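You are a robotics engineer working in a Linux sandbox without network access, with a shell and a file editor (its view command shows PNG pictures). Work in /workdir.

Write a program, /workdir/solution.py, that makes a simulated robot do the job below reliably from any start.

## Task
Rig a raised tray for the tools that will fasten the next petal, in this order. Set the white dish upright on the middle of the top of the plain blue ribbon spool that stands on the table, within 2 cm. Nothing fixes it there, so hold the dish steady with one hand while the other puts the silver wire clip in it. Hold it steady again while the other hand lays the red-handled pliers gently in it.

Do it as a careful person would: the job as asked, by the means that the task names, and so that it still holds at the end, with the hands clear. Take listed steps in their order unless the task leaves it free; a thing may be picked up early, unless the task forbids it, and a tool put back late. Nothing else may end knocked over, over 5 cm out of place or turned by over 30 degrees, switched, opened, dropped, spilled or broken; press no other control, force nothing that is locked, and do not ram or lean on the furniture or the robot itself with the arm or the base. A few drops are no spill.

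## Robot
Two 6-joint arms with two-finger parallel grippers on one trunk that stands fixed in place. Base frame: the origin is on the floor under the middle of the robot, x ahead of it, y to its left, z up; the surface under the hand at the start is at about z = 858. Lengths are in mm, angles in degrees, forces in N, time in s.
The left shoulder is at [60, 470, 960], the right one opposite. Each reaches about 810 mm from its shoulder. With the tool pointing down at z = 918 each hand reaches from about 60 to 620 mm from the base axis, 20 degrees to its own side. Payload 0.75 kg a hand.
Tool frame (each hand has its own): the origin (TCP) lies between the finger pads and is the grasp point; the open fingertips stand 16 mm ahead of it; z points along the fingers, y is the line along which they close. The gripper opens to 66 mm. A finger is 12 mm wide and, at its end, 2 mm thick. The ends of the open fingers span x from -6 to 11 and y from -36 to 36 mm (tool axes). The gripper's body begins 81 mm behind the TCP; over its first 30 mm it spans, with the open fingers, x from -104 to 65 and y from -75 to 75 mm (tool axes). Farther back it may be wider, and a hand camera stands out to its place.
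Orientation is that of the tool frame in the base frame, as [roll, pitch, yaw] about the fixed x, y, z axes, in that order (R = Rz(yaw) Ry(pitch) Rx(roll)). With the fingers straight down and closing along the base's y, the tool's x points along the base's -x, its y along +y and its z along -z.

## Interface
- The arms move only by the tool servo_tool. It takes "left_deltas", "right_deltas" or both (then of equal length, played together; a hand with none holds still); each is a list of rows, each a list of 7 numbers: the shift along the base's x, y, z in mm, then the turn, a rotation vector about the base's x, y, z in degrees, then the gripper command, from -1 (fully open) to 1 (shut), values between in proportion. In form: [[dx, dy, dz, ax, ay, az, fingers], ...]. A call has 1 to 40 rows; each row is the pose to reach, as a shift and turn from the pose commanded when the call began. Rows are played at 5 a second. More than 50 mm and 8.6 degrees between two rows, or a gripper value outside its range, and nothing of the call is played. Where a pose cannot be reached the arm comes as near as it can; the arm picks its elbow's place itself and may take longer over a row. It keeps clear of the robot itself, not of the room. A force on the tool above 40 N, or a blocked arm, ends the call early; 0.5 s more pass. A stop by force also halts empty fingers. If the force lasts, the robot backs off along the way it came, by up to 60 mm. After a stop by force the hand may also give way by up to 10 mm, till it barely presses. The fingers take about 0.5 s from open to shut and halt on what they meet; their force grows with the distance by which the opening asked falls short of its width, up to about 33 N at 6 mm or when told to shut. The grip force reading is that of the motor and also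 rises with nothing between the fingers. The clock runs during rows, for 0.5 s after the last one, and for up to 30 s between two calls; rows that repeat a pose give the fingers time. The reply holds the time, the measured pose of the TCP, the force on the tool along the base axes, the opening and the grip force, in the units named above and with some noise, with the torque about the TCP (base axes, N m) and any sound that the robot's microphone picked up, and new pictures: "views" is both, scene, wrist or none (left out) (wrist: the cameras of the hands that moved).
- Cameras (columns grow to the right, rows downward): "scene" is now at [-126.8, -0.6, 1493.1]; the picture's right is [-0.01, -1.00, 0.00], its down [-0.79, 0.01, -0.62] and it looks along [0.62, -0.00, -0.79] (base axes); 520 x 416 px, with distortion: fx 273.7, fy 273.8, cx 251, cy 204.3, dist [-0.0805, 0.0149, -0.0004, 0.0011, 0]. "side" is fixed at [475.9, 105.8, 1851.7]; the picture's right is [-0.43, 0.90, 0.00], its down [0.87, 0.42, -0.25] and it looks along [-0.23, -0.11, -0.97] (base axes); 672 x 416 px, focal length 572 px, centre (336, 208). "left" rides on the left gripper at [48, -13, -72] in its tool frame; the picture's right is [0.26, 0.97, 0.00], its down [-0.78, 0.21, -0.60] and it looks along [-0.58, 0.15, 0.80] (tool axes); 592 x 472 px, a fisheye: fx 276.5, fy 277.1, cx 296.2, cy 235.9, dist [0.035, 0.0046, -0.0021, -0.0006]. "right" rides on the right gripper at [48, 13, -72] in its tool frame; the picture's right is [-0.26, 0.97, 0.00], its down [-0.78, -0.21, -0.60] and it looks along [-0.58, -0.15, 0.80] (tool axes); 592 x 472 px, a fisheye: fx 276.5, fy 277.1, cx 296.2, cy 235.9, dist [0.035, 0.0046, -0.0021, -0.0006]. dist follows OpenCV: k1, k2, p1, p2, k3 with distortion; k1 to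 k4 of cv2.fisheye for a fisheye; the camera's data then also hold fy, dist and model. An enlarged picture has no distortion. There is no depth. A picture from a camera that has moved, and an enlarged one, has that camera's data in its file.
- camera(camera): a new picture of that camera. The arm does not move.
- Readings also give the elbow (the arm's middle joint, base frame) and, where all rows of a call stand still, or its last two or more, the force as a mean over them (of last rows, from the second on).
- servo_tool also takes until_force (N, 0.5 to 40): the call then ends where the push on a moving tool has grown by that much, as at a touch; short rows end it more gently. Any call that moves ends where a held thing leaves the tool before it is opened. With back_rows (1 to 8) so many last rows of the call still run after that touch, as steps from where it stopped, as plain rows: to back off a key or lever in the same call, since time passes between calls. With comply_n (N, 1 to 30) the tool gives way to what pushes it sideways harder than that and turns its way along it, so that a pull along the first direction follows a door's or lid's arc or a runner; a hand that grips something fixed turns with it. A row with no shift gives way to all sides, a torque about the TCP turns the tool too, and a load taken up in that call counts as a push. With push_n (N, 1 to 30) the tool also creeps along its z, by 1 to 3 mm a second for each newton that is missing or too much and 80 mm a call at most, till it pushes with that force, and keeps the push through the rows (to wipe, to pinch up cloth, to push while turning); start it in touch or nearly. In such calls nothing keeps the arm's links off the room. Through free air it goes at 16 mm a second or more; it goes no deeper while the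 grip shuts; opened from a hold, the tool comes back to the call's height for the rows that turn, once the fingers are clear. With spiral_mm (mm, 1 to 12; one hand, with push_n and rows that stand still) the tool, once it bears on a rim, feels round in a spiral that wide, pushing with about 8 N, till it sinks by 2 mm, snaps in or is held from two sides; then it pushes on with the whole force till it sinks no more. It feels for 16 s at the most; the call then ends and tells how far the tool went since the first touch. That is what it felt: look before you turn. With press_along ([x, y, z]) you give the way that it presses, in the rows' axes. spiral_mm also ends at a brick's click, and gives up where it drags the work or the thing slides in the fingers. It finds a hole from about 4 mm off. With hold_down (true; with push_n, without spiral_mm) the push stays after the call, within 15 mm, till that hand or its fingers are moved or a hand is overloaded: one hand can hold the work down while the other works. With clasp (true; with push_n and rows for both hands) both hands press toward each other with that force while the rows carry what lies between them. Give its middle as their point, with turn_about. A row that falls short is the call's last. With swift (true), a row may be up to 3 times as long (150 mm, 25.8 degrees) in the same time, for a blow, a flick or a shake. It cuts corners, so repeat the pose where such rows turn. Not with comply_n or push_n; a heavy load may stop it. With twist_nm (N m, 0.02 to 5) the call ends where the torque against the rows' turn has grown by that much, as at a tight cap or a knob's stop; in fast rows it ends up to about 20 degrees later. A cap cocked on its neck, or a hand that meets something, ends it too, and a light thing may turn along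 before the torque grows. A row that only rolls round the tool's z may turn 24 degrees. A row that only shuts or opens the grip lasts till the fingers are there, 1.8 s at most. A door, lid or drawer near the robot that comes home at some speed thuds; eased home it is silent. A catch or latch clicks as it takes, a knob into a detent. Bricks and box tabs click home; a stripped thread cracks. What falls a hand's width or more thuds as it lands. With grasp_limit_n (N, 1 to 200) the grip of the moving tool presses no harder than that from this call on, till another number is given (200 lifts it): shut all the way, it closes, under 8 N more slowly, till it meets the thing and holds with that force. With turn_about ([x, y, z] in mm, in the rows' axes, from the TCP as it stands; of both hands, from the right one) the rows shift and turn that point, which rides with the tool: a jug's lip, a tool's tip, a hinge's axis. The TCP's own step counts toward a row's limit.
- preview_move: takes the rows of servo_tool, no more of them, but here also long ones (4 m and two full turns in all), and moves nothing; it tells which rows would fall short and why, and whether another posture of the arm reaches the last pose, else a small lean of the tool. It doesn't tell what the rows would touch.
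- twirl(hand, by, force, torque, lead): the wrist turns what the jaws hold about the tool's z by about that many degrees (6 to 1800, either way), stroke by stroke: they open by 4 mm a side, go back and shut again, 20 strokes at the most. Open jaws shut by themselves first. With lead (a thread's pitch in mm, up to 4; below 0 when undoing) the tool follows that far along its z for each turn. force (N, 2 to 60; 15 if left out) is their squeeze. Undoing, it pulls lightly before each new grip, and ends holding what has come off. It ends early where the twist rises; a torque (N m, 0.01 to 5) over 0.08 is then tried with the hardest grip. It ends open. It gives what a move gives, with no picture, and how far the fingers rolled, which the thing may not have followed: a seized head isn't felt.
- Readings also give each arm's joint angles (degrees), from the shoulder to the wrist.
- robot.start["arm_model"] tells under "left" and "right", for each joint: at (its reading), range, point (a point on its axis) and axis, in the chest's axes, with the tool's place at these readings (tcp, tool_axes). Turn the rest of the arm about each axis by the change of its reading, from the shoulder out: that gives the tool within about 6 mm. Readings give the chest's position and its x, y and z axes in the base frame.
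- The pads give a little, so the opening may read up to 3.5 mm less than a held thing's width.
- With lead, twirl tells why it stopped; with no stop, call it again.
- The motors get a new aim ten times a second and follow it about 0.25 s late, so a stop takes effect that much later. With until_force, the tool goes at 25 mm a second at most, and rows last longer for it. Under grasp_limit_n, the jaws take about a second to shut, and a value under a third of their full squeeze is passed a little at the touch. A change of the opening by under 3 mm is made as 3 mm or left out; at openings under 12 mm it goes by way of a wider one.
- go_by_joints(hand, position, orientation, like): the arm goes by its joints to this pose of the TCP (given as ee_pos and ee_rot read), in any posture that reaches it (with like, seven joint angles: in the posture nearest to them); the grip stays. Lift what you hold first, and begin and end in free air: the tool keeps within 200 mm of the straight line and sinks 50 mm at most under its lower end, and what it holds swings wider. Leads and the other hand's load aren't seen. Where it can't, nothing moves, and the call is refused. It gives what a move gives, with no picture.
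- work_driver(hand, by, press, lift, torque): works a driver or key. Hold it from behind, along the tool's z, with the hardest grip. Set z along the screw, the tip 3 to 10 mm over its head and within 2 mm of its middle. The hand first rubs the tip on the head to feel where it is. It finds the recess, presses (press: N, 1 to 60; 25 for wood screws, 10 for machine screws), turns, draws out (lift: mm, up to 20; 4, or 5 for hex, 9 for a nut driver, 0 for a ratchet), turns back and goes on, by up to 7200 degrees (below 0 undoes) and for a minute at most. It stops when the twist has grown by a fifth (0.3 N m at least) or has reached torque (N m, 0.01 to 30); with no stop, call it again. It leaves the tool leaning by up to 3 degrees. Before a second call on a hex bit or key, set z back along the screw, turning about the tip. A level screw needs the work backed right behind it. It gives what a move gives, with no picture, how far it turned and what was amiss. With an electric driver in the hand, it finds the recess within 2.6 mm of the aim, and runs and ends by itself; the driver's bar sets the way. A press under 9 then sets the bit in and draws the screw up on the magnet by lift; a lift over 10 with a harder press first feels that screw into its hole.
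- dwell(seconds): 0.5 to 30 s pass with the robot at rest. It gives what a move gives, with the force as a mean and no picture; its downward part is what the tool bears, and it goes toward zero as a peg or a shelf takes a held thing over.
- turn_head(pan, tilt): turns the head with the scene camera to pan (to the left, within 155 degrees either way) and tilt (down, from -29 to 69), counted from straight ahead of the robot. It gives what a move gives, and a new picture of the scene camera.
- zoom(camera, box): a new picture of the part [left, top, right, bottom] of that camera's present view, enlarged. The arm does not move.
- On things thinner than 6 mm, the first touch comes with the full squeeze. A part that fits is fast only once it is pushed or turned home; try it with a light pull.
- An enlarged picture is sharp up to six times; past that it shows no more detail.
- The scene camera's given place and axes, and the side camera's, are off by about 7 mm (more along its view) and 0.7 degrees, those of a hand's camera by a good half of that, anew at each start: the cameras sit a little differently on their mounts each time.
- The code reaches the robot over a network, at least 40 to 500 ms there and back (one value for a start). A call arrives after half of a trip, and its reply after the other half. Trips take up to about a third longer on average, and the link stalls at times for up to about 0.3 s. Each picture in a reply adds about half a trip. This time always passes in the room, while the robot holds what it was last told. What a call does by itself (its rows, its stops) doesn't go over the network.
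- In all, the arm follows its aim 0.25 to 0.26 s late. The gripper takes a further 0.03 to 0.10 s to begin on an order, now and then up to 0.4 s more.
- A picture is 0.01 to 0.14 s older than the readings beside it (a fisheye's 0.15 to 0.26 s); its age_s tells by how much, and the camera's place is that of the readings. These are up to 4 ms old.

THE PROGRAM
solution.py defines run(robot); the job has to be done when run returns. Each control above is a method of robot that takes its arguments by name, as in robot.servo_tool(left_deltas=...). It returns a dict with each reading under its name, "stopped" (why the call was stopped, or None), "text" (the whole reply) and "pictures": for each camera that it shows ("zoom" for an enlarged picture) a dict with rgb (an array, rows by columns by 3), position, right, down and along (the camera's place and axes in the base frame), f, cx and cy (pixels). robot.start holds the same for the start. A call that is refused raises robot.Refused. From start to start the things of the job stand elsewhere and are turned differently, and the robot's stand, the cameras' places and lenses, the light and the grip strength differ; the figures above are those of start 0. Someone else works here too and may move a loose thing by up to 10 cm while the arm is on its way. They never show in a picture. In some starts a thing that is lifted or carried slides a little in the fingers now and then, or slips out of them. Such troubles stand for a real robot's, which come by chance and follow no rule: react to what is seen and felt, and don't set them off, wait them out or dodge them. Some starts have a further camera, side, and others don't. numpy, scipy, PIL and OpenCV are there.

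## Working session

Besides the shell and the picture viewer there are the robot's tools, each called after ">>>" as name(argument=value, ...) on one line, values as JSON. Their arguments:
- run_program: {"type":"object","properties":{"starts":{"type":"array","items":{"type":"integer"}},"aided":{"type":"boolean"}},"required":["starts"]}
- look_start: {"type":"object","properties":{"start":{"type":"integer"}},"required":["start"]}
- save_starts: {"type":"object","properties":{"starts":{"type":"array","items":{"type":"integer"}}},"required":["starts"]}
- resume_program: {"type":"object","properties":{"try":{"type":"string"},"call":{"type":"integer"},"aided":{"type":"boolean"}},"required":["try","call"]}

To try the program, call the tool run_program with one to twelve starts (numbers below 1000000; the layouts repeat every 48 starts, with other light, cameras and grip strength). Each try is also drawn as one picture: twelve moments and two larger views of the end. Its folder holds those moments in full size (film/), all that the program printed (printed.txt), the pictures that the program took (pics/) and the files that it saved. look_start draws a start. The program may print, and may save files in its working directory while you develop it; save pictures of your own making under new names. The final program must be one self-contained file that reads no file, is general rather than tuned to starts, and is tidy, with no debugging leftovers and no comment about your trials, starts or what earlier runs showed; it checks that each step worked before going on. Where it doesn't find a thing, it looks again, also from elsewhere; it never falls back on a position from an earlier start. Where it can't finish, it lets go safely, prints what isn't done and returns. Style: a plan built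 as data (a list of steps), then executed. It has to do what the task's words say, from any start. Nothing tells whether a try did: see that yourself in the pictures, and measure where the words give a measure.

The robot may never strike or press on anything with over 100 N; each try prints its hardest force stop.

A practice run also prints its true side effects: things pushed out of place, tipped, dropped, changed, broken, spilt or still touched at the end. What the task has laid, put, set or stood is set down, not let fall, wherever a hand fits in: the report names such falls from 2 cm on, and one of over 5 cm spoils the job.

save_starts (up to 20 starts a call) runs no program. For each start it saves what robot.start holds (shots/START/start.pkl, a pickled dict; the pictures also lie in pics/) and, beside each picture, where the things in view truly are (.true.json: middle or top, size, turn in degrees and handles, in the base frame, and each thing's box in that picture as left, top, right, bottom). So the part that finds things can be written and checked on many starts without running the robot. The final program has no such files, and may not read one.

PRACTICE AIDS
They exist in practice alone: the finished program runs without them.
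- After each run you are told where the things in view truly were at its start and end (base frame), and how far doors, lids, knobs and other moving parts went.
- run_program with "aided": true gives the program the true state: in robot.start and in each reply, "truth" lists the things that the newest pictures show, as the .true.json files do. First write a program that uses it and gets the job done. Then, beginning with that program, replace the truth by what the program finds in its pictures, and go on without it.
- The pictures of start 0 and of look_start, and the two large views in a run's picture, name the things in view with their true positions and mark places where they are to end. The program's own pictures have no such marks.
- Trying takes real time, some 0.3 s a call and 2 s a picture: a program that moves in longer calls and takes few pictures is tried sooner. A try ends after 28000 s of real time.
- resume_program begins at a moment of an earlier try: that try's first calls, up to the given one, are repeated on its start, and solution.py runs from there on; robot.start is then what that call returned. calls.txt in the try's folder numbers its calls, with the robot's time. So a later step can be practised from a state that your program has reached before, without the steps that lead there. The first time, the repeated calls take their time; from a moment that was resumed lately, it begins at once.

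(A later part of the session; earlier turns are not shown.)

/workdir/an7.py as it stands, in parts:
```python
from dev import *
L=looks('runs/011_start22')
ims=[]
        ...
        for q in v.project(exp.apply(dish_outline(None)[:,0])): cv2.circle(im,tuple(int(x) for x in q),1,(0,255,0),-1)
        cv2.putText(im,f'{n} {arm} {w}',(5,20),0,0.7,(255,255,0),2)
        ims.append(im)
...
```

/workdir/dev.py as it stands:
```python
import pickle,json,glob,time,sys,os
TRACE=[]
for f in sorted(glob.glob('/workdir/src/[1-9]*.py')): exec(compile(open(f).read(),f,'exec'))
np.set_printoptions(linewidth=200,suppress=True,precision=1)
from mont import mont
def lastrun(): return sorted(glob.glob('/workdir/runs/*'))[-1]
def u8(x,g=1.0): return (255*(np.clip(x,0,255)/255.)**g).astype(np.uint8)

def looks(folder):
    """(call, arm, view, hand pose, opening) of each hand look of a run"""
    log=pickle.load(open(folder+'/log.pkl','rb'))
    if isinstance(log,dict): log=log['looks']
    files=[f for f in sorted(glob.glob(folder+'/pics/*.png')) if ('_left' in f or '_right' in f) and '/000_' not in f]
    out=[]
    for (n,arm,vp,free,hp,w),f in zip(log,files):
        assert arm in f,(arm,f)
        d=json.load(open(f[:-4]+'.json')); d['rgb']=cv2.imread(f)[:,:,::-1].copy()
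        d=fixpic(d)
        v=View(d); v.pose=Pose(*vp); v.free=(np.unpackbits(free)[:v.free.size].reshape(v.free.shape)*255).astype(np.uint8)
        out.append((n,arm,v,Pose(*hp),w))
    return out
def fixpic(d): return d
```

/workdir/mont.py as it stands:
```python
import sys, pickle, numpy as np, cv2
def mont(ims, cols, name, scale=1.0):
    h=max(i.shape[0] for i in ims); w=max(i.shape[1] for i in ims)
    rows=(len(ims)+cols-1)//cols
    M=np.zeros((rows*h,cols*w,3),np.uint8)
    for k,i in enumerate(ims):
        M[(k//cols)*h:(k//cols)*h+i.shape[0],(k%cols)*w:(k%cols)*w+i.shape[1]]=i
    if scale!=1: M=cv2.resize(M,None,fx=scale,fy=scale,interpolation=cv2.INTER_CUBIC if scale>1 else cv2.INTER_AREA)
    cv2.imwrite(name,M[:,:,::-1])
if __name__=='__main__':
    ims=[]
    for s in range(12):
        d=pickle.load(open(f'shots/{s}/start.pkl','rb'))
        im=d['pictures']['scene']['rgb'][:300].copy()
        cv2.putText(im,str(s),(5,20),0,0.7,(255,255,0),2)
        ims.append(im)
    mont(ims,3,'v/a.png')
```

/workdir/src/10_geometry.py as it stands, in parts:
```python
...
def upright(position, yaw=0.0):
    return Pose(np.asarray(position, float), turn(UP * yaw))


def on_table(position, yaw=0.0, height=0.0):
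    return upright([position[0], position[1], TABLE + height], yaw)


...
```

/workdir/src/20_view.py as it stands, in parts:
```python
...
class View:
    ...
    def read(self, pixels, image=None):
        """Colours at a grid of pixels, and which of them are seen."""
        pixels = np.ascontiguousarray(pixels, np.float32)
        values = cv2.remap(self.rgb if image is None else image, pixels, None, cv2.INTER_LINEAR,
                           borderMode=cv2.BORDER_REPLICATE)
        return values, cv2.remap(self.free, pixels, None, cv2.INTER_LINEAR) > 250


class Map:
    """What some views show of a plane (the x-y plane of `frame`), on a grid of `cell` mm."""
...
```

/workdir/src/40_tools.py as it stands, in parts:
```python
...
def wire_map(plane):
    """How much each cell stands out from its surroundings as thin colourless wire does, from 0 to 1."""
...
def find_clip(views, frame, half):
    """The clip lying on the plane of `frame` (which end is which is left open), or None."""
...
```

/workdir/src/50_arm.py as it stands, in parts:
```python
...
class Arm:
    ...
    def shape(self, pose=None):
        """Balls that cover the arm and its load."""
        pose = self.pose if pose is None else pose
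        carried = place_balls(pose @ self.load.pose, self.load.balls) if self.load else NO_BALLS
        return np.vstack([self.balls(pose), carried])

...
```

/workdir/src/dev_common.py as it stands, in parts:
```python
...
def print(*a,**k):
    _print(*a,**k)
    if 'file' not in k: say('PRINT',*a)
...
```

View /workdir/v/a.png

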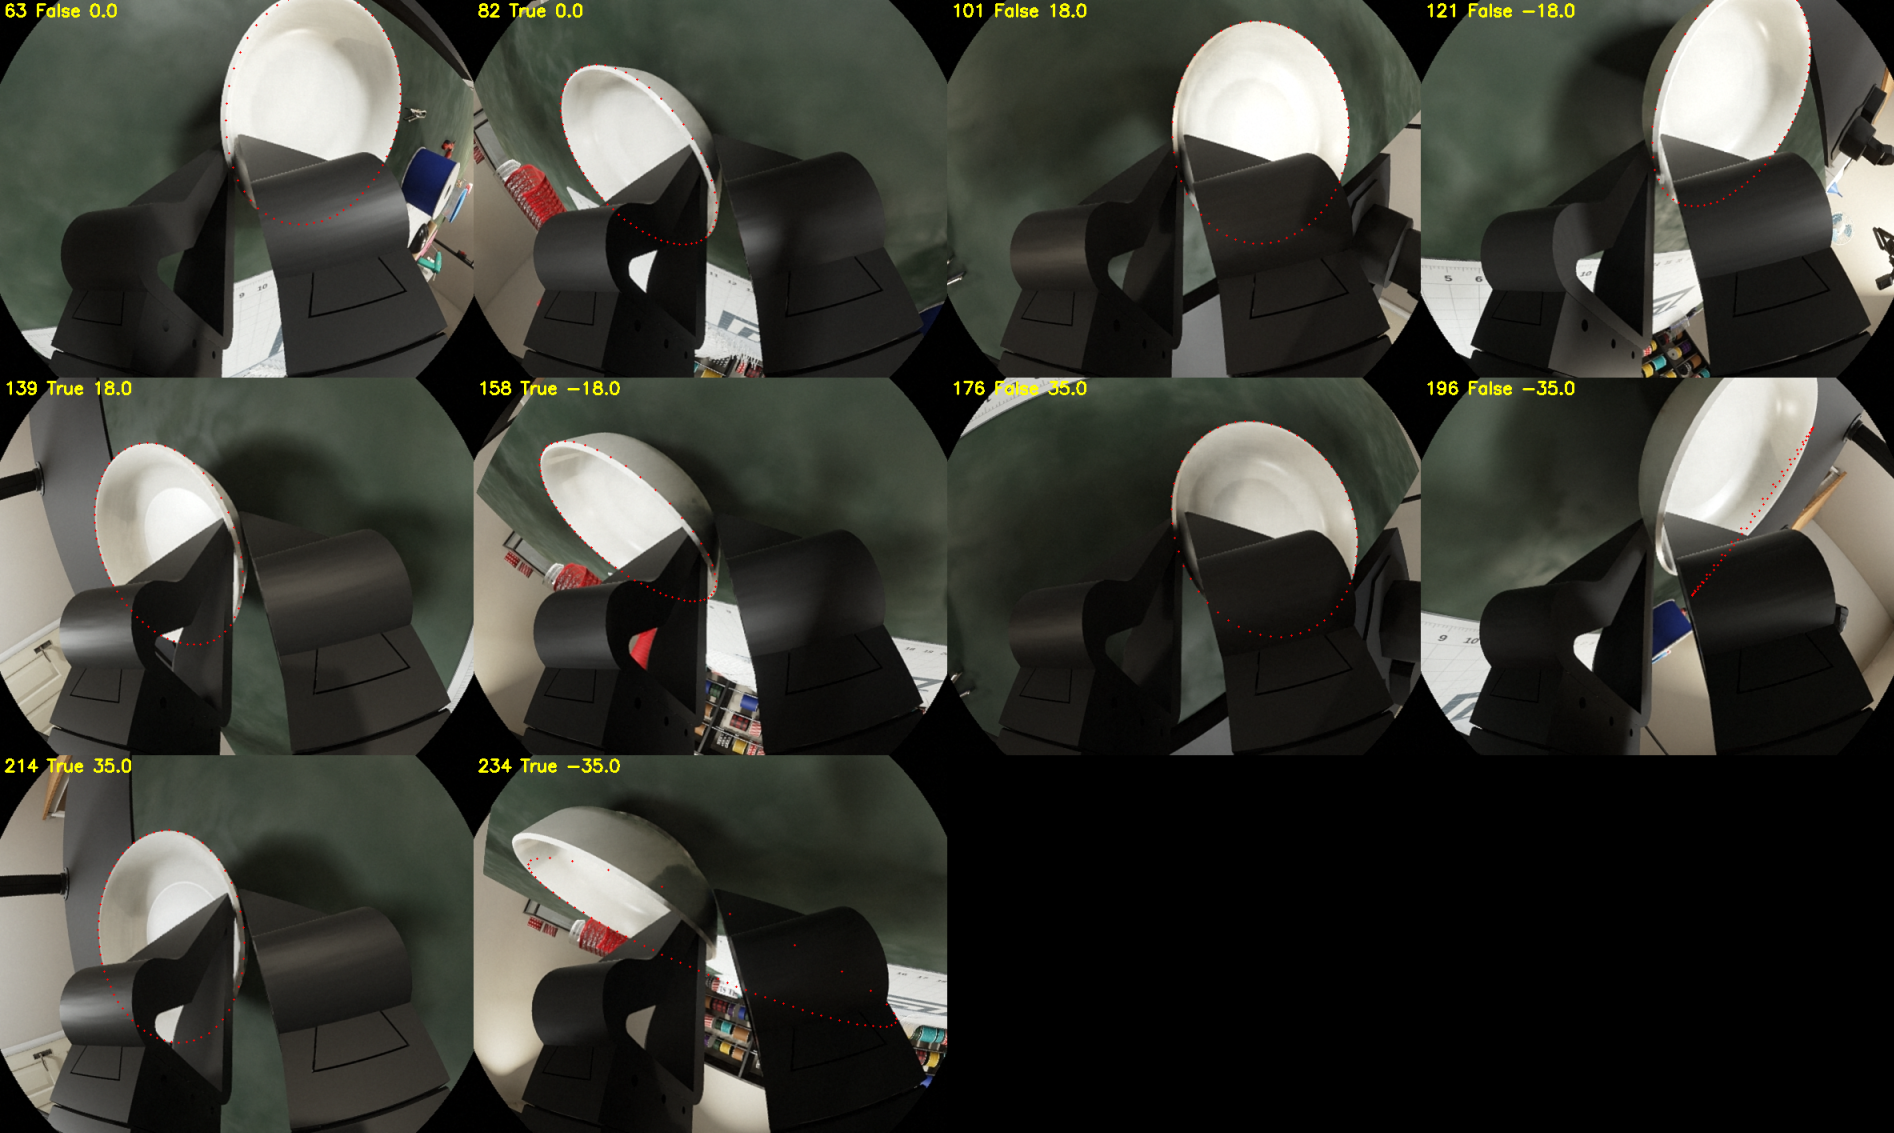

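```bash
cd /workdir && grep -n "take_tool\|TRUE pliers\|look left\|PRINT\|SOUND\|STOPPED" runs/011_start0/dev.txt | sed -n 50,150p | cut -c1-170 | awk 'NR<=62'; cat runs/009_start0/dev.txt | cut -c1-200 | grep -v look | head -40
```

```text
436:298   657       TRUE pliers (368.0, 330.0, 864.0) 89.0 0
437:298   657 PRINT Trouble: the right arm was stopped (stopped in row 22 (left hand): the held thing left the tool; the commanded pose is now the measured one).
458:307   674 > take_tool pliers
460:310   691     look left <[400.7 329.7 934.2] y102 t145.6> w 64.0
464:312   695     look left <[400.1 324.5 902.5] y100 t144.7> w 64.0
470:326   714     look left <[398.9 326.5 872.8] y102 t144.9> w 64.0
473:327   718       TRUE pliers (367.0, 330.0, 864.0) 89.0 0
475:328   723       TRUE pliers (370.0, 323.0, 865.0) 100.0 1
476:328   723 SOUND ['heard: thud']
477:329   725 STOPPED stopped in row 5 (left hand): the held thing left the tool; the commanded pose is now the measured one time_s: 725.0
490:329   725       TRUE pliers (367.0, 321.0, 864.0) 74.0 0
491:329   725 PRINT Trouble: the left arm was stopped (stopped in row 5 (left hand): the held thing left the tool; the commanded pose is now the measured one).
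510:337   736 > take_tool pliers
512:340   753     look left <[396.2 316.2 931.2] y85 t144.7> w 64.0
516:342   756     look left <[395.1 310.7 902.7] y85 t144.9> w 64.0
520:356   778       TRUE pliers (367.0, 321.0, 864.0) 73.0 0
523:357   778     look left <[397.  313.9 872.8] y86 t144.6> w 64.1
527:359   785       TRUE pliers (371.0, 316.0, 864.0) 81.0 0
528:359   785 SOUND ['heard: thud']
529:360   787 STOPPED stopped in row 5 (left hand): the held thing left the tool; the commanded pose is now the measured one time_s: 787.3
541:360   787       TRUE pliers (363.0, 310.0, 864.0) 77.0 0
542:360   787 PRINT Trouble: the left arm was stopped (stopped in row 5 (left hand): the held thing left the tool; the commanded pose is now the measured one).
561:368   799 > take_tool pliers
563:371   816     look left <[393.2 307.1 931.1] y87 t144.6> w 63.9
567:373   819     look left <[392.  300.7 902.7] y88 t144.5> w 63.9
573:388   840     look left <[392.8 303.2 872.8] y89 t144.9> w 64.0
576:389   843       TRUE pliers (362.0, 310.0, 864.0) 76.0 0
578:390   848       TRUE pliers (365.0, 304.0, 864.0) 80.0 0
579:390   848 SOUND ['heard: thud']
580:391   851 STOPPED stopped in row 5 (left hand): the held thing left the tool; the commanded pose is now the measured one time_s: 850.6
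593:391   851       TRUE pliers (368.0, 293.0, 864.0) 59.0 0
594:391   851 PRINT Trouble: the left arm was stopped (stopped in row 5 (left hand): the held thing left the tool; the commanded pose is now the measured one).
614:399   862 > take_tool pliers
616:402   880     look left <[393.7 286.1 932.3] y70 t144.9> w 63.9
620:404   883     look left <[392.5 279.2 902.2] y70 t144.8> w 63.9
626:419   904     look left <[394.1 282.4 872.8] y71 t144.7> w 63.3
629:420   907       TRUE pliers (367.0, 293.0, 864.0) 59.0 0
631:421   912       TRUE pliers (371.0, 289.0, 864.0) 63.0 0
632:421   912 SOUND ['heard: thud']
633:422   914 STOPPED stopped in row 4 (left hand): the held thing left the tool; the commanded pose is now the measured one time_s: 913.8
645:422   914       TRUE pliers (368.0, 282.0, 864.0) 57.0 0
646:422   914 PRINT Trouble: the left arm was stopped (stopped in row 4 (left hand): the held thing left the tool; the commanded pose is now the measured one).
666:430   926 > take_tool pliers
668:433   944     look left <[394.8 273.8 932.1] y66 t144.5> w 63.9
672:435   948     look left <[393.2 268.9 902. ] y66 t144.8> w 63.9
676:445   963       TRUE pliers (368.0, 282.0, 864.0) 56.0 0
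679:451   970     look left <[394.  268.7 872.8] y68 t144.6> w 63.6
683:453   978 STOPPED stopped in row 17 (left hand): the held thing left the tool; the commanded pose is now the measured one time_s: 977.8
695:453   978       TRUE pliers (376.0, 267.0, 864.0) 38.0 0
696:453   978 SOUND ['heard: thud']
697:453   978 PRINT Trouble: the left arm was stopped (stopped in row 17 (left hand): the held thing left the tool; the commanded pose is now the measured one).
699:454   981       TRUE pliers (376.0, 267.0, 864.0) 37.0 0
717:461   990 > take_tool pliers
719:465  1010     look left <[398.8 257.5 929.9] y47 t145.1> w 64.0
723:467  1014     look left <[394.4 251.3 903.6] y48 t144.9> w 64.0
729:482  1035     look left <[397.1 252.8 872.8] y49 t144.8> w 63.3
733:484  1042       TRUE pliers (378.0, 261.0, 864.0) 42.0 0
734:484  1042 SOUND ['heard: thud']
735:485  1045       TRUE pliers (378.0, 259.0, 896.0) 43.0 2
737:486  1045     look left <[399.9 249.  908.8] y49 t145.3> w 32.9
741:487  1053       TRUE pliers (379.0, 258.0, 898.0) 43.0 4
749:489  1056       TRUE pliers (379.0, 258.0, 899.0) 43.0 5
   err [ 1.9 -1.4  8.7] [-1.4  2.3 -2.2] [-0.5  0.2 -2.3]
corr [-0.5  5.3 -4.3] [ 2.6 -0.5  0. ]
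   err [-2.3  0.1 -6.9] [-0.5  1.2 -2.8] [-0.1  0.9  0.1]
   err [ 0.6 -0.5 -1.5] [-1.2 -1.3  0.6] [-0.1 -0.7  0.3]
   err [-0.1 -1.9  0.7] [0.  1.4 0.4] [-0.4  0.9 -1. ]
   err [ 1.2 -1.6  1.2]
clip 0 0 touch True [-0.7  1.6 -5.3] [(np.float64(-0.9), 6.5), (np.float64(0.2), 7.1), (np.float64(-0.3), 7.0), (np.float64(-0.2), 7.2), (np.float64(0.3), 6.8), (np.float64(0.1), 6.0), (np.float64(-0.
  up1 [0.1 0.1 2.2] [7.2, -9.6, -6.2]
  closed 8.6 33.3 {'centre': [248.0, 220.0, 864.0], 'yaw': 30.0, 'tilt': 0, 'foot_top_z': [858.0, 869.0]} {'centre': [255.0, 215.0, 864.0], 'now': -0.0}
   err [-0.9  2.8 -1.1]
  lifted 8.6 {'centre': [250.0, 216.0, 923.0], 'yaw': 31.0, 'tilt': 0, 'foot_top_z': [917.0, 928.0]} {'centre': [257.0, 211.0, 923.0], 'now': -0.0}
   err [ 1.  -2.2  1.8]
  down True [0.1 1.5 2.1] [(np.float64(0.1), 6.4), (np.float64(0.1), 6.7), (np.float64(0.6), 6.5), (np.float64(0.5), 6.1), (np.float64(1.6), 9.7), (np.float64(3.0), 14.4), (np.float64(4.4), 20.8)]
   err [-2.2  2.2 -2.2]
  after {'centre': [248.0, 220.0, 863.0], 'yaw': 31.0, 'tilt': 0, 'foot_top_z': [858.0, 869.0]} {'centre': [255.0, 216.0, 863.0], 'now': -0.0}
{'centre': [367.0, 313.0, 864.0], 'yaw': 98.0, 'tilt': 0, 'foot_top_z': [858.0, 871.0]} {'name': 'pliers handle', 'centre': [408.0, 309.0, 864.0], 'moves': 'turns', 'axis': [0.0, 0.0, -1.0], 'pivot': 
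   err [0.3 1.1 2.8] [-0.5 -0.  -2.1] [ 1.6 -1.3  0.6]
   err [ 1.5 -0.5  1.1] [-1.9  0.7 -0.5] [-1.1 -0.4 -0.9]
   err [1.1 0.8 1.2]
pliers 12 0 touch True [-0.7 -1.1  7.1] [(np.float64(0.9), 7.3), (np.float64(0.8), 5.4), (np.float64(1.0), 9.6), (np.float64(2.2), 13.3), (np.float64(3.8), 14.3)]
  up1 [ 0.1 -1.2  3.2] [0.9, 1.3, -9.2]
  closed 0.0 26.0 {'centre': [368.0, 312.0, 864.0], 'yaw': 98.0, 'tilt': 0, 'foot_top_z': [858.0, 871.0]} {'centre': [409.0, 309.0, 864.0], 'now': -0.0}
   err [-1.9  0.2 -2.2]
  lifted 0.0 {'centre': [368.0, 312.0, 864.0], 'yaw': 98.0, 'tilt': 0, 'foot_top_z': [858.0, 871.0]} {'centre': [409.0, 309.0, 864.0], 'now': -0.0}
   err [ 1.6 -1.2  1.8]
  down True [-1.2  0.7 -7.4] [(np.float64(-0.8), 6.7), (np.float64(-0.4), 7.2), (np.float64(-0.7), 6.1), (np.float64(-0.4), 6.4), (np.float64(-0.7), 6.7), (np.float64(0.0), 6.8), (np.float64(0.4), 6.5
   err [-2.9  1.  -1. ]
  after {'centre': [368.0, 310.0, 932.0], 'yaw': 97.0, 'tilt': 1, 'foot_top_z': [924.0, 940.0]} {'centre': [409.0, 306.0, 932.0], 'now': -0.0}
{'centre': [368.0, 310.0, 932.0], 'yaw': 97.0, 'tilt': 1, 'foot_top_z': [924.0, 940.0]} {'name': 'pliers handle', 'centre': [409.0, 306.0, 932.0], 'moves': 'turns', 'axis': [0.0, -0.02, -1.0], 'pivot'
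   err [ 0.2 -0.   1.5] [ 0.3  0.8 -1.1] [ 0.2 -0.4 -1.7]
   err [ 0.8 -0.3  0.5] [0.8 0.1 1.4] [ 0.7 -0.2  1.4]
   err [ 0.5 -0.4 -0.4]
pliers 26 0 touch True [1.3 0.2 1.5] [(np.float64(0.6), 6.6), (np.float64(0.4), 5.8), (np.float64(0.8), 5.4), (np.float64(0.3), 6.2), (np.float64(0.0), 5.5), (np.float64(0.6), 5.9), (np.float64(1.2), 
  up1 [-1.2  0.4  0.5] [6.3, -3.0, -7.1]
  closed 0.0 15.0 {'centre': [364.0, 298.0, 878.0], 'yaw': 91.0, 'tilt': 22, 'foot_top_z': [852.0, 903.0]} {'centre': [402.0, 287.0, 867.0], 'now': -0.0}
   err [-3.4  1.8 -1.1]
  lifted 0.0 {'centre': [383.0, 290.0, 864.0], 'yaw': 137.0, 'tilt': 0, 'foot_top_z': [858.0, 871.0]} {'centre': [417.0, 313.0, 864.0], 'now': -0.0}
   err [ 2.7 -1.7  0. ]
  down True [-1.7  1.4 -1.6] [(np.float64(0.2), 7.4), (np.float64(0.5), 7.3), (np.float64(0.1), 6.9), (np.float64(-0.6), 6.2), (np.float64(0.3), 8.8), (np.float64(0.5), 8.2), (np.float64(1.6), 9.9), (
   err [-1.8  2.  -1.1]
```

```bash
cd /workdir && cat runs/010_start0/dev.txt runs/010_start22/dev.txt | cut -c1-210 | grep -v "look" | head -70; cat > an9.py <<'EOF'
from dev import *
L=looks('runs/011_start0')
ims=[]
for n,arm,v,hp,w in L:
    if n in (292,326,357,388,482,486,528,571,574,576) :
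        im=u8(v.rgb,0.8)[40:340,140:500].copy()
        cv2.putText(im,f'{n} {arm} {w}',(5,20),0,0.7,(255,255,0),2)
        ims.append(im)
print([(n,w) for n,arm,v,hp,w in L if n>280])
mont(ims,4,'v/a.png',1.3)
EOF
python3 an9.py
```

```text
corr [-0.6  5.5 -3.8] [ 2.5 -0.4  0. ]
False 0 200 -21 touch True [ 0.6 -0.8 -1.2]
  closed 37.1 32.5 ([370.0, 315.0, 864.0], 105.0, 0, 17.0)
  lifted 37.1 ([373.0, 314.0, 915.0], 105.0, 0, 17.0) fit [-0.7  3.2  0.5 -0.2 -3.8 -2.7] 17.14756729109049 0.9351165675239056
  down True [-1.8 -0.6 -0.4]
  after ([365.0, 312.0, 864.0], 97.0, 0, -0.0)
False 0 10 -21 touch True [ 0.8 -0.7 -0.4]
  closed 36.8 8.2 ([368.0, 314.0, 864.0], 105.0, 0, 17.0)
  lifted 36.5 ([370.0, 311.0, 915.0], 105.0, 1, 17.0) fit [-0.8  1.1  0.7 -0.5 -1.2 -2. ] 16.560599776270774 0.9232269868072096
  down True [-0.9  0.1 -0.1]
  after ([364.0, 310.0, 864.0], 96.0, 0, -0.0)
True -35 200 -21 touch True [-2.7  0.8 -1. ]
  closed 39.3 32.6 ([364.0, 309.0, 864.0], 106.0, 0, 17.0)
  lifted 39.1 ([365.0, 308.0, 912.0], 106.0, 0, 17.0) fit [-1.4 -2.  -2.   0.2 -0.1  0.4] 14.457450359258647 0.9024429471967409
  down True [-2.4  2.   0.6]
  after ([360.0, 308.0, 864.0], 95.0, 0, -0.0)
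False -42 200 -21 touch True [-3.5  0.7 -5.2]
  closed 40.3 32.2 ([359.0, 307.0, 864.0], 106.0, 0, 17.0)
  lifted 40.1 ([360.0, 307.0, 912.0], 106.0, 0, 17.0) fit [ 0.2 -1.3  3.9 -0.5  3.2 -0.3] 20.903141892822696 0.8225526912779896
  down True [-0.9  1.9  0.7]
  after ([357.0, 307.0, 864.0], 95.0, 0, -0.0)
False 35 200 -21 touch True [-1.  -0.5  0.4]
  closed 36.0 32.7 ([356.0, 305.0, 865.0], 101.0, 0, 17.0)
  lifted 36.0 ([361.0, 306.0, 913.0], 101.0, 1, 17.0) fit [ 0.1 -0.7 -0.9  1.3  7.2 -2.9] 15.864782913505929 0.9393848045081812
  down True [-1.3 -0.5  1. ]
  after ([355.0, 303.0, 864.0], 93.0, 0, -0.0)
False 0 200 -30 touch True [ 0.5  0.2 -2.3]
  closed 38.6 32.4 ([358.0, 299.0, 864.0], 99.0, 0, 17.0)
  lifted 38.6 ([362.0, 298.0, 914.0], 99.0, 0, 17.0) fit [ 0.  -2.9 -0.4 -1.3 -3.9 -2. ] 17.314284386535107 0.9385660099080062
  down True [-2.7 -0.3  0.2]
  after ([353.0, 296.0, 864.0], 91.0, 0, -0.0)
corr [ 2.9 -1.8  0.5] [ 0.7 -0.7  0. ]
False 0 200 -21 touch True [ 0.8  1.1 -2. ]
  closed 39.3 21.9 ([382.0, 303.0, 864.0], 106.0, 0, 17.0)
  lifted 39.3 ([386.0, 300.0, 915.0], 106.0, 1, 17.0) fit [ 0.1  0.1  2.4 -0.4 -0.3 -0.6] 15.804509036827172 0.9312806002652556
  down True [-0.7  1.1 -0.1]
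  after ([379.0, 300.0, 864.0], 98.0, 0, -0.0)
False 0 10 -21 touch True [ 1.  -0.3 -2.3]
  closed 40.3 8.6 ([383.0, 301.0, 864.0], 109.0, 0, 17.0)
  lifted 40.1 ([385.0, 300.0, 914.0], 108.0, 0, 17.0) fit [-0.9  0.2  2.6 -0.3 -1.5  0.4] 15.964699636515881 0.938645252397454
  down True [-0.5  0.4  0. ]
  after ([379.0, 298.0, 864.0], 101.0, 0, -0.0)
True -35 200 -21 touch True [ 1.9 -1.3 11.6]
  closed 0.0 17.4 ([379.0, 298.0, 864.0], 101.0, 0, -0.0)
  lifted 0.0 ([379.0, 298.0, 864.0], 101.0, 0, -0.0) fit [ -2.3  -4.1 -14.4  13.3   2.9   2.5] 5.698055911181649 0.23707395891306005
  down True [-2.1  0.6 -2.2]
  after ([379.0, 298.0, 864.0], 101.0, 0, -0.0)
skip False -42
False 35 200 -21 touch True [-0.2 -0.7 -6.2]
  closed 36.3 21.5 ([383.0, 294.0, 865.0], 106.0, 1, 17.0)
  lifted 36.3 ([386.0, 295.0, 915.0], 106.0, 1, 17.0) fit [ 1.5 -3.3  0.1 -3.7  3.5 -1.9] 15.395808558522614 0.9348859827869924
  down True [-0.7  0.1  1.1]
  after ([381.0, 292.0, 864.0], 99.0, 0, -0.0)
False 0 200 -30 touch True [ 0.8 -0.3  7.9]
  closed 0.0 16.6 ([361.0, 293.0, 864.0], 86.0, 0, -0.0)
  lifted 0.0 ([361.0, 293.0, 864.0], 86.0, 0, -0.0) fit [  0.3   0.6 -20.8   0.   -7.   -3.6] -15.396433249595134 0.5397949269653499
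  down True [-0.5  0.9  0.8]
  after ([391.0, 308.0, 864.0], 80.0, 0, -0.0)
[(292, 64.3), (296, 26.8), (310, 64.0), (312, 64.0), (326, 64.0), (340, 64.0), (342, 64.0), (357, 64.1), (371, 63.9), (373, 63.9), (388, 64.0), (402, 63.9), (404, 63.9), (419, 63.3), (433, 63.9), (435, 63.9), (451, 63.6), (465, 64.0), (467, 64.0), (482, 63.3), (486, 32.9), (488, 28.3), (490, 28.3), (512, 64.0), (514, 64.0), (528, 64.0), (532, 38.2), (557, 64.2), (559, 64.2), (571, 64.0), (575, 41.3), (578, 27.7), (580, 27.7), (588, 40.3)]
```

View /workdir/v/a.png

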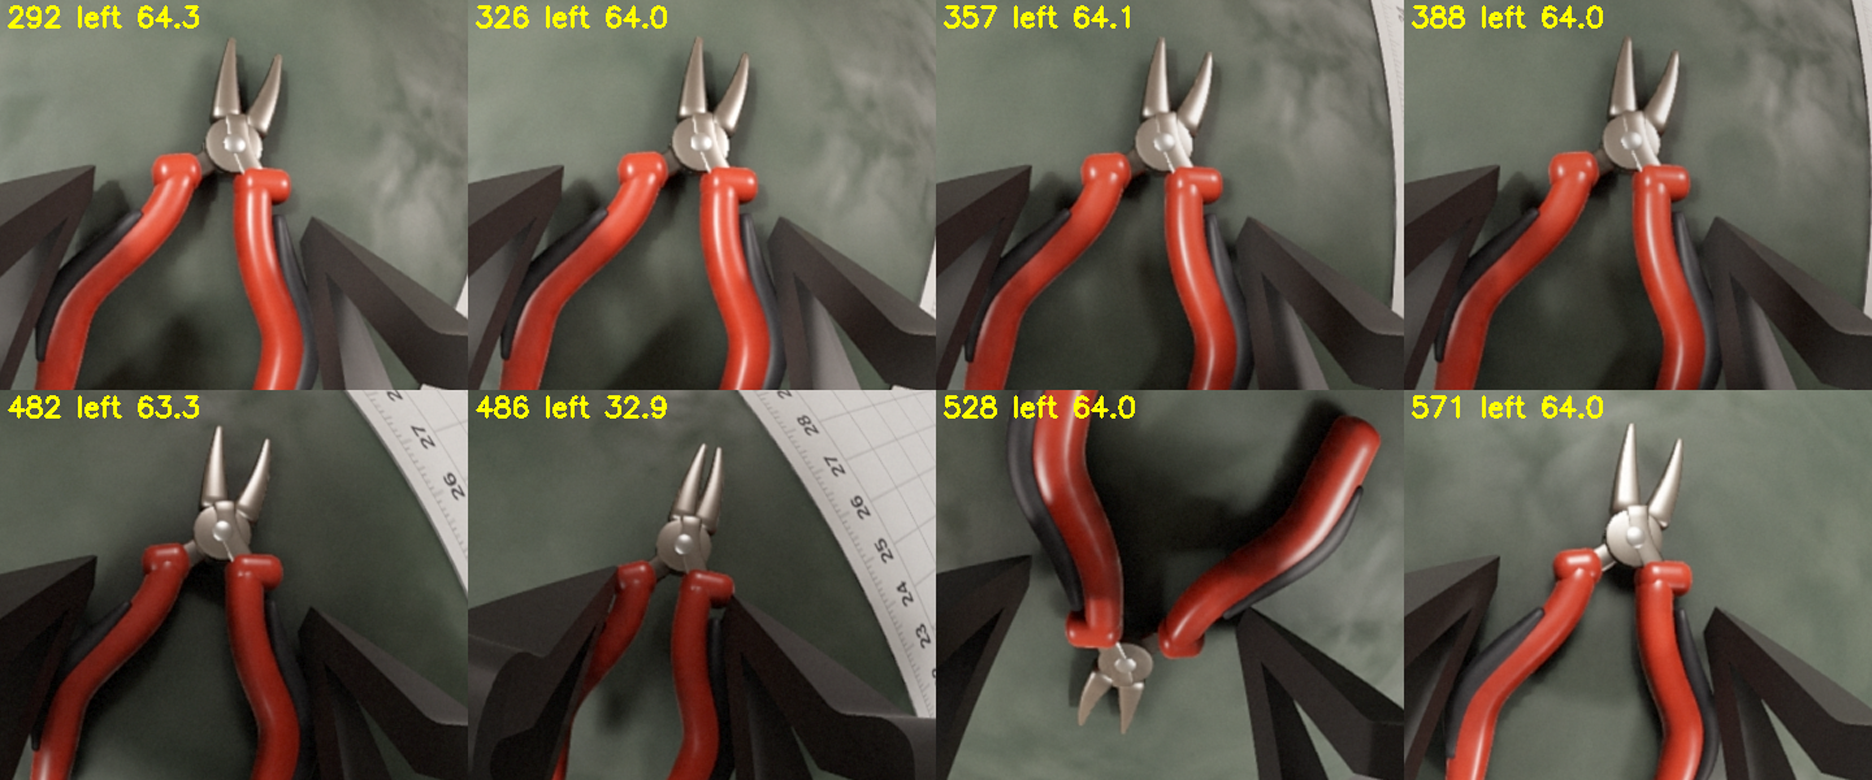

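```bash
cd /workdir && sed -i 's/if n in (.*) :/if n in (296,488,490,532,575,578,580,588):/' an9.py && python3 an9.py >/dev/null; grep -n "take_tool\|TRUE pliers\|look left\|PRINT\|SOUND\|STOPPED\|direct\|detour" runs/011_start0/dev.txt | cut -c1-170 | awk '$2+0>=0' | sed -n '36,50p;112,175p'
```

```text
301:216   436 > take_tool clip
303:219   464     look left <[262.3 207.5 932.8] y34 t158.8> w 40.8
306:221   468     look left <[257.2 211.6 904. ] y31 t159.0> w 40.8
311:233   485     look left <[260.8 212.7 874. ] y33 t158.9> w 41.4
318:239   497     look left <[263.  210.5 908.7] y33 t158.8> w 8.5
358:254   553     look left <[385.5  47.4 996.4] y-67 t156.5> w 8.5
396:273   597     direct = Move(-2.4 left z=[0.57, 0.0, -0.82] f1 goal=<[384.7  40.  948.5] y-96 t20.1> [216.0, 0.0, 0.0]) (4.0s)
397:273   597 > take_tool pliers
399:276   615     look left <[400.5 311.8 932.2] y111 t144.5> w 64.2
403:278   619     look left <[398.1 310.  902.7] y109 t145.0> w 64.2
407:288   634       TRUE pliers (367.0, 313.0, 864.0) 97.0 0
410:292   638     look left <[398.1 311.3 872.8] y110 t144.8> w 64.3
414:294   646       TRUE pliers (371.0, 306.0, 864.0) 105.0 0
415:294   646 SOUND ['heard: thud']
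416:295   649       TRUE pliers (374.0, 303.0, 893.0) 102.0 3
716:461   990     direct = Move(-2.4 left z=[0.57, 0.0, -0.82] f1 goal=<[384.7  40.  948.5] y-96 t20.1> [216.0, 0.0, 0.0]) (2.8s)
717:461   990 > take_tool pliers
719:465  1010     look left <[398.8 257.5 929.9] y47 t145.1> w 64.0
723:467  1014     look left <[394.4 251.3 903.6] y48 t144.9> w 64.0
729:482  1035     look left <[397.1 252.8 872.8] y49 t144.8> w 63.3
733:484  1042       TRUE pliers (378.0, 261.0, 864.0) 42.0 0
734:484  1042 SOUND ['heard: thud']
735:485  1045       TRUE pliers (378.0, 259.0, 896.0) 43.0 2
737:486  1045     look left <[399.9 249.  908.8] y49 t145.3> w 32.9
741:487  1053       TRUE pliers (379.0, 258.0, 898.0) 43.0 4
749:489  1056       TRUE pliers (379.0, 258.0, 899.0) 43.0 5
757:492  1062       TRUE pliers (380.0, 258.0, 899.0) 43.0 6
761:493  1066       TRUE pliers (380.0, 258.0, 900.0) 43.0 7
764:494  1070       TRUE pliers (379.0, 256.0, 1025.0) 43.0 7
767:495  1080       TRUE pliers (380.0, 182.0, 1009.0) 102.0 35
770:496  1088       TRUE pliers (385.0, 85.0, 1024.0) -127.0 28
771:497  1091 STOPPED stopped in row 9 (left hand): the held thing left the tool; the commanded pose is now the measured one time_s: 1091.3
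786:497  1091       TRUE pliers (371.0, 174.0, 864.0) 98.0 0
787:497  1091 PRINT Trouble: the left arm was stopped (stopped in row 9 (left hand): the held thing left the tool; the commanded pose is now the measured one).
810:509  1115     direct = Move(-13.3 left z=[0.36, 0.0, -0.93] f0 goal=<[387.6  44.3 948.5] y-36 t20.1> [348.0, 1.0, 35.0]) (2.4s)
811:509  1115     detour = Move(-2.5 left z=[0.0, 0.0, -1.0] f0 goal=<[399.  202.  864.5] y180 t0.0> None) (6.1s)
812:509  1115 > take_tool pliers
814:512  1140     look left <[401.5 184.1 931. ] y-70 t178.0> w 64.0
818:514  1143     look left <[397.4 184.8 901.9] y-72 t179.4> w 64.0
824:528  1163     look left <[402.2 186.7 874. ] y-71 t179.7> w 64.0
828:530  1170       TRUE pliers (376.0, 176.0, 866.0) 105.0 0
829:530  1170 SOUND ['heard: thud']
830:531  1173       TRUE pliers (377.0, 175.0, 895.0) 105.0 0
832:532  1173     look left <[404.9 185.  905.8] y-70 t179.6> w 38.2
835:533  1182       TRUE pliers (378.0, 192.0, 898.0) 46.0 6
836:534  1191       TRUE pliers (411.0, 203.0, 897.0) -85.0 11
837:535  1200       TRUE pliers (412.0, 189.0, 889.0) -176.0 6
838:536  1204       TRUE pliers (411.0, 189.0, 889.0) 178.0 6
840:537  1206       TRUE pliers (408.0, 190.0, 881.0) 178.0 3
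842:538  1208       TRUE pliers (408.0, 190.0, 880.0) 178.0 3
843:540  1211       TRUE pliers (409.0, 190.0, 880.0) 178.0 3
844:541  1212       TRUE pliers (409.0, 190.0, 879.0) 178.0 3
845:542  1213       TRUE pliers (408.0, 191.0, 877.0) 178.0 3
846:544  1216       TRUE pliers (409.0, 190.0, 877.0) 178.0 2
847:545  1217       TRUE pliers (409.0, 190.0, 876.0) 178.0 2
850:546  1223       TRUE pliers (414.0, 188.0, 864.0) 170.0 0
865:554  1240     direct = Move(-2.4 left z=[0.57, 0.0, -0.82] f1 goal=<[384.   42.7 948.5] y-96 t20.1> [216.0, 0.0, 0.0]) (2.9s)
866:554  1240 > take_tool pliers
868:557  1256     look left <[440.1 206.3 930.8] y-177 t144.7> w 64.2
872:559  1259     look left <[438.4 202.  902.1] y-179 t144.8> w 64.2
878:571  1276     look left <[438.5 203.9 872.8] y-179 t144.9> w 64.0
882:573  1288       TRUE pliers (413.0, 187.0, 864.0) 180.0 0
883:573  1288 SOUND ['heard: thud']
884:574  1291       TRUE pliers (414.0, 187.0, 894.0) 180.0 0
886:575  1291       TRUE pliers (414.0, 187.0, 895.0) 180.0 0
887:575  1291     look left <[438.1 203.  903.2] y-179 t144.6> w 41.3
891:576  1294       TRUE pliers (415.0, 187.0, 895.0) 180.0 0
892:577  1301       TRUE pliers (415.0, 186.0, 898.0) 180.0 0
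909:581  1307       TRUE pliers (415.0, 186.0, 899.0) 180.0 0
911:582  1310       TRUE pliers (416.0, 186.0, 900.0) 180.0 0
916:584  1317       TRUE pliers (406.0, 161.0, 892.0) -166.0 9
919:585  1320       TRUE pliers (412.0, 159.0, 999.0) -165.0 8
923:586  1328       TRUE pliers (381.0, 66.0, 996.0) -99.0 26
925:587  1330       TRUE pliers (382.0, 63.0, 999.0) -98.0 23
927:588  1330     look left <[ 388.2   68.1 1014.8] y-91 t160.8> w 40.3
933:589  1335       TRUE pliers (373.0, 68.0, 987.0) -96.0 19
935:590  1338       TRUE pliers (372.0, 68.0, 969.0) -96.0 18
937:593  1342       TRUE pliers (372.0, 68.0, 966.0) -96.0 18
939:595  1345       TRUE pliers (373.0, 68.0, 964.0) -96.0 18
```

View /workdir/v/a.png

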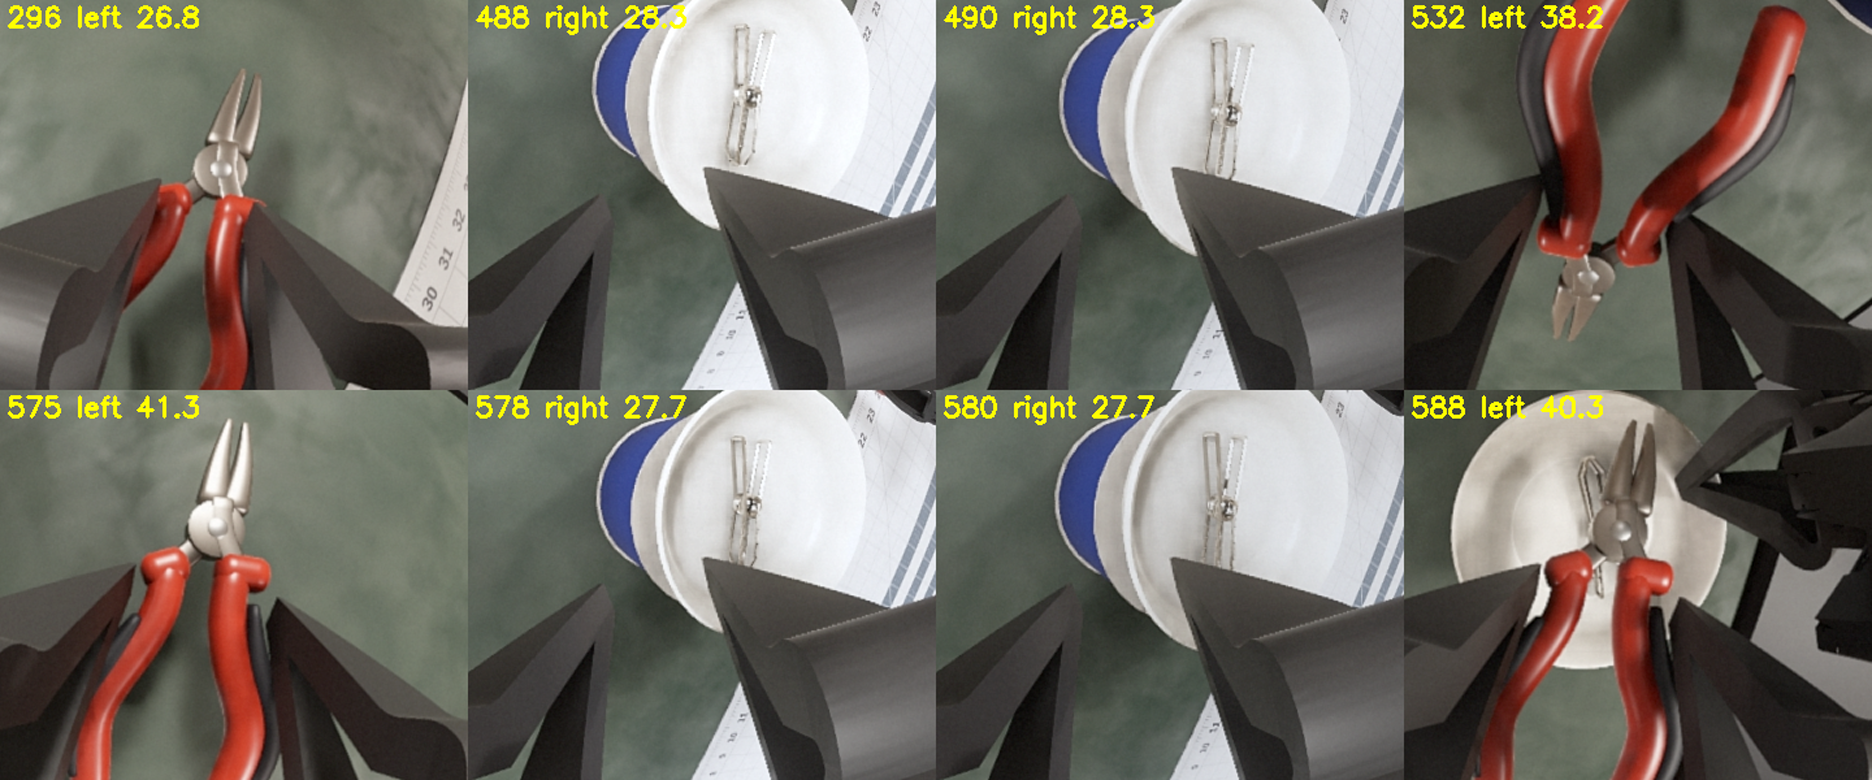

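```bash
cd /workdir && for r in 408,417 468,477 521,529 727,737 822,832 876,887; do sed -n ${r}p runs/011_start0/dev.txt | grep "move\|look" | cut -c1-170; echo; done
```

```text
292   638     look left <[398.1 311.3 872.8] y110 t144.8> w 64.3
293   641     move left by 3/0 to [398.1 311.3 873.5] err [ 1.  -0.9  0.5] 0.2 ease 63 w 64.2
295   649     move left by 32/0 to [400.3 309.9 909.9] err [ 1.8 -1.7 -1. ] 0.3 ease 53 w 26.8

326   714     look left <[398.9 326.5 872.8] y102 t144.9> w 64.0
327   718     move left by 4/0 to [398.9 326.5 873.5] err [-0.1 -1.  -0.4] 0.3 ease 72 w 64.0

357   778     look left <[397.  313.9 872.8] y86 t144.6> w 64.1
358   780     move left by 5/0 to [397.  313.9 873.6] err [0.9 0.  0.3] 0.1 ease 82 w 64.0

482  1035     look left <[397.1 252.8 872.8] y49 t144.8> w 63.3
483  1038     move left by 5/0 to [397.1 252.8 873.8] err [ 0.4 -1.2 -2. ] 0.0 ease 95 w 64.0
485  1045     move left by 32/0 to [398.7 251.  908.1] err [ 1.2 -2.   0.7] 0.5 ease 101 w 32.9
486  1045     look left <[399.9 249.  908.8] y49 t145.3> w 32.9

528  1163     look left <[402.2 186.7 874. ] y-71 t179.7> w 64.0
529  1166     move left by 2/0 to [402.2 186.7 874.6] err [ 0.9 -0.1  0.1] 0.5 ease 18 w 64.0
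531  1173     move left by 32/0 to [403.8 185.6 908.4] err [ 1.1 -0.6 -2.6] 0.4 ease 18 w 38.2
532  1173     look left <[404.9 185.  905.8] y-70 t179.6> w 38.2

571  1276     look left <[438.5 203.9 872.8] y-179 t144.9> w 64.0
572  1279     move left by 1/0 to [438.5 203.9 873.8] err [-0.1  0.1 -0.7] 0.1 ease 36 w 64.1
574  1291     move left by 32/0 to [437.4 203.3 905. ] err [ 0.7 -0.3 -1.8] 0.2 ease 27 w 41.3
575  1291     look left <[438.1 203.  903.2] y-179 t144.6> w 41.3
```

```bash
cd /workdir && cat > an10.py <<'EOF'
from dev import *
import re
ims=[]
F='runs/011_start0'
L=looks(F); txt=open(F+'/dev.txt').read()
fits={int(m[1]):(np.array([float(x) for x in m[2].split()]),float(m[3])) for m in re.finditer(r'^\s*(\d+) +\d+ +find_clip = <\[(.*?)\] y([-\d]+)',txt,re.M)}
items=[(n,v,upright(*fits[n])) for n,arm,v,hp,w in L if n in fits][:12:2]+[(n,v,upright(*fits[n])) for n,arm,v,hp,w in L if n in fits][-3:]
for n,arm,v,hp,w in looks('runs/011_start22'):
    if n in (33,70,94,96,101,126,128):
        p=find_clip([v],on_table([335,15]),60.); 
        if p: items.append((n,v,p))
for n,v,p in items:
    m=Map([v],p,[50,25],0.3); m2=Map([v],p,[50,25],0.7)
    a=u8(m.rgb,0.8).transpose(1,0,2)[::-1].copy(); wv=cv2.resize((wire_map(m2).T[::-1]*255).astype(np.uint8),a.shape[1::-1])
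    cv2.putText(a,f'{n}',(5,20),0,0.6,(255,255,0),2)
    ims.append(np.vstack([a,np.dstack([wv]*3)]))
mont(ims,5,'v/a.png',1.1)
EOF
python3 an10.py
```

```text
(no output)
```

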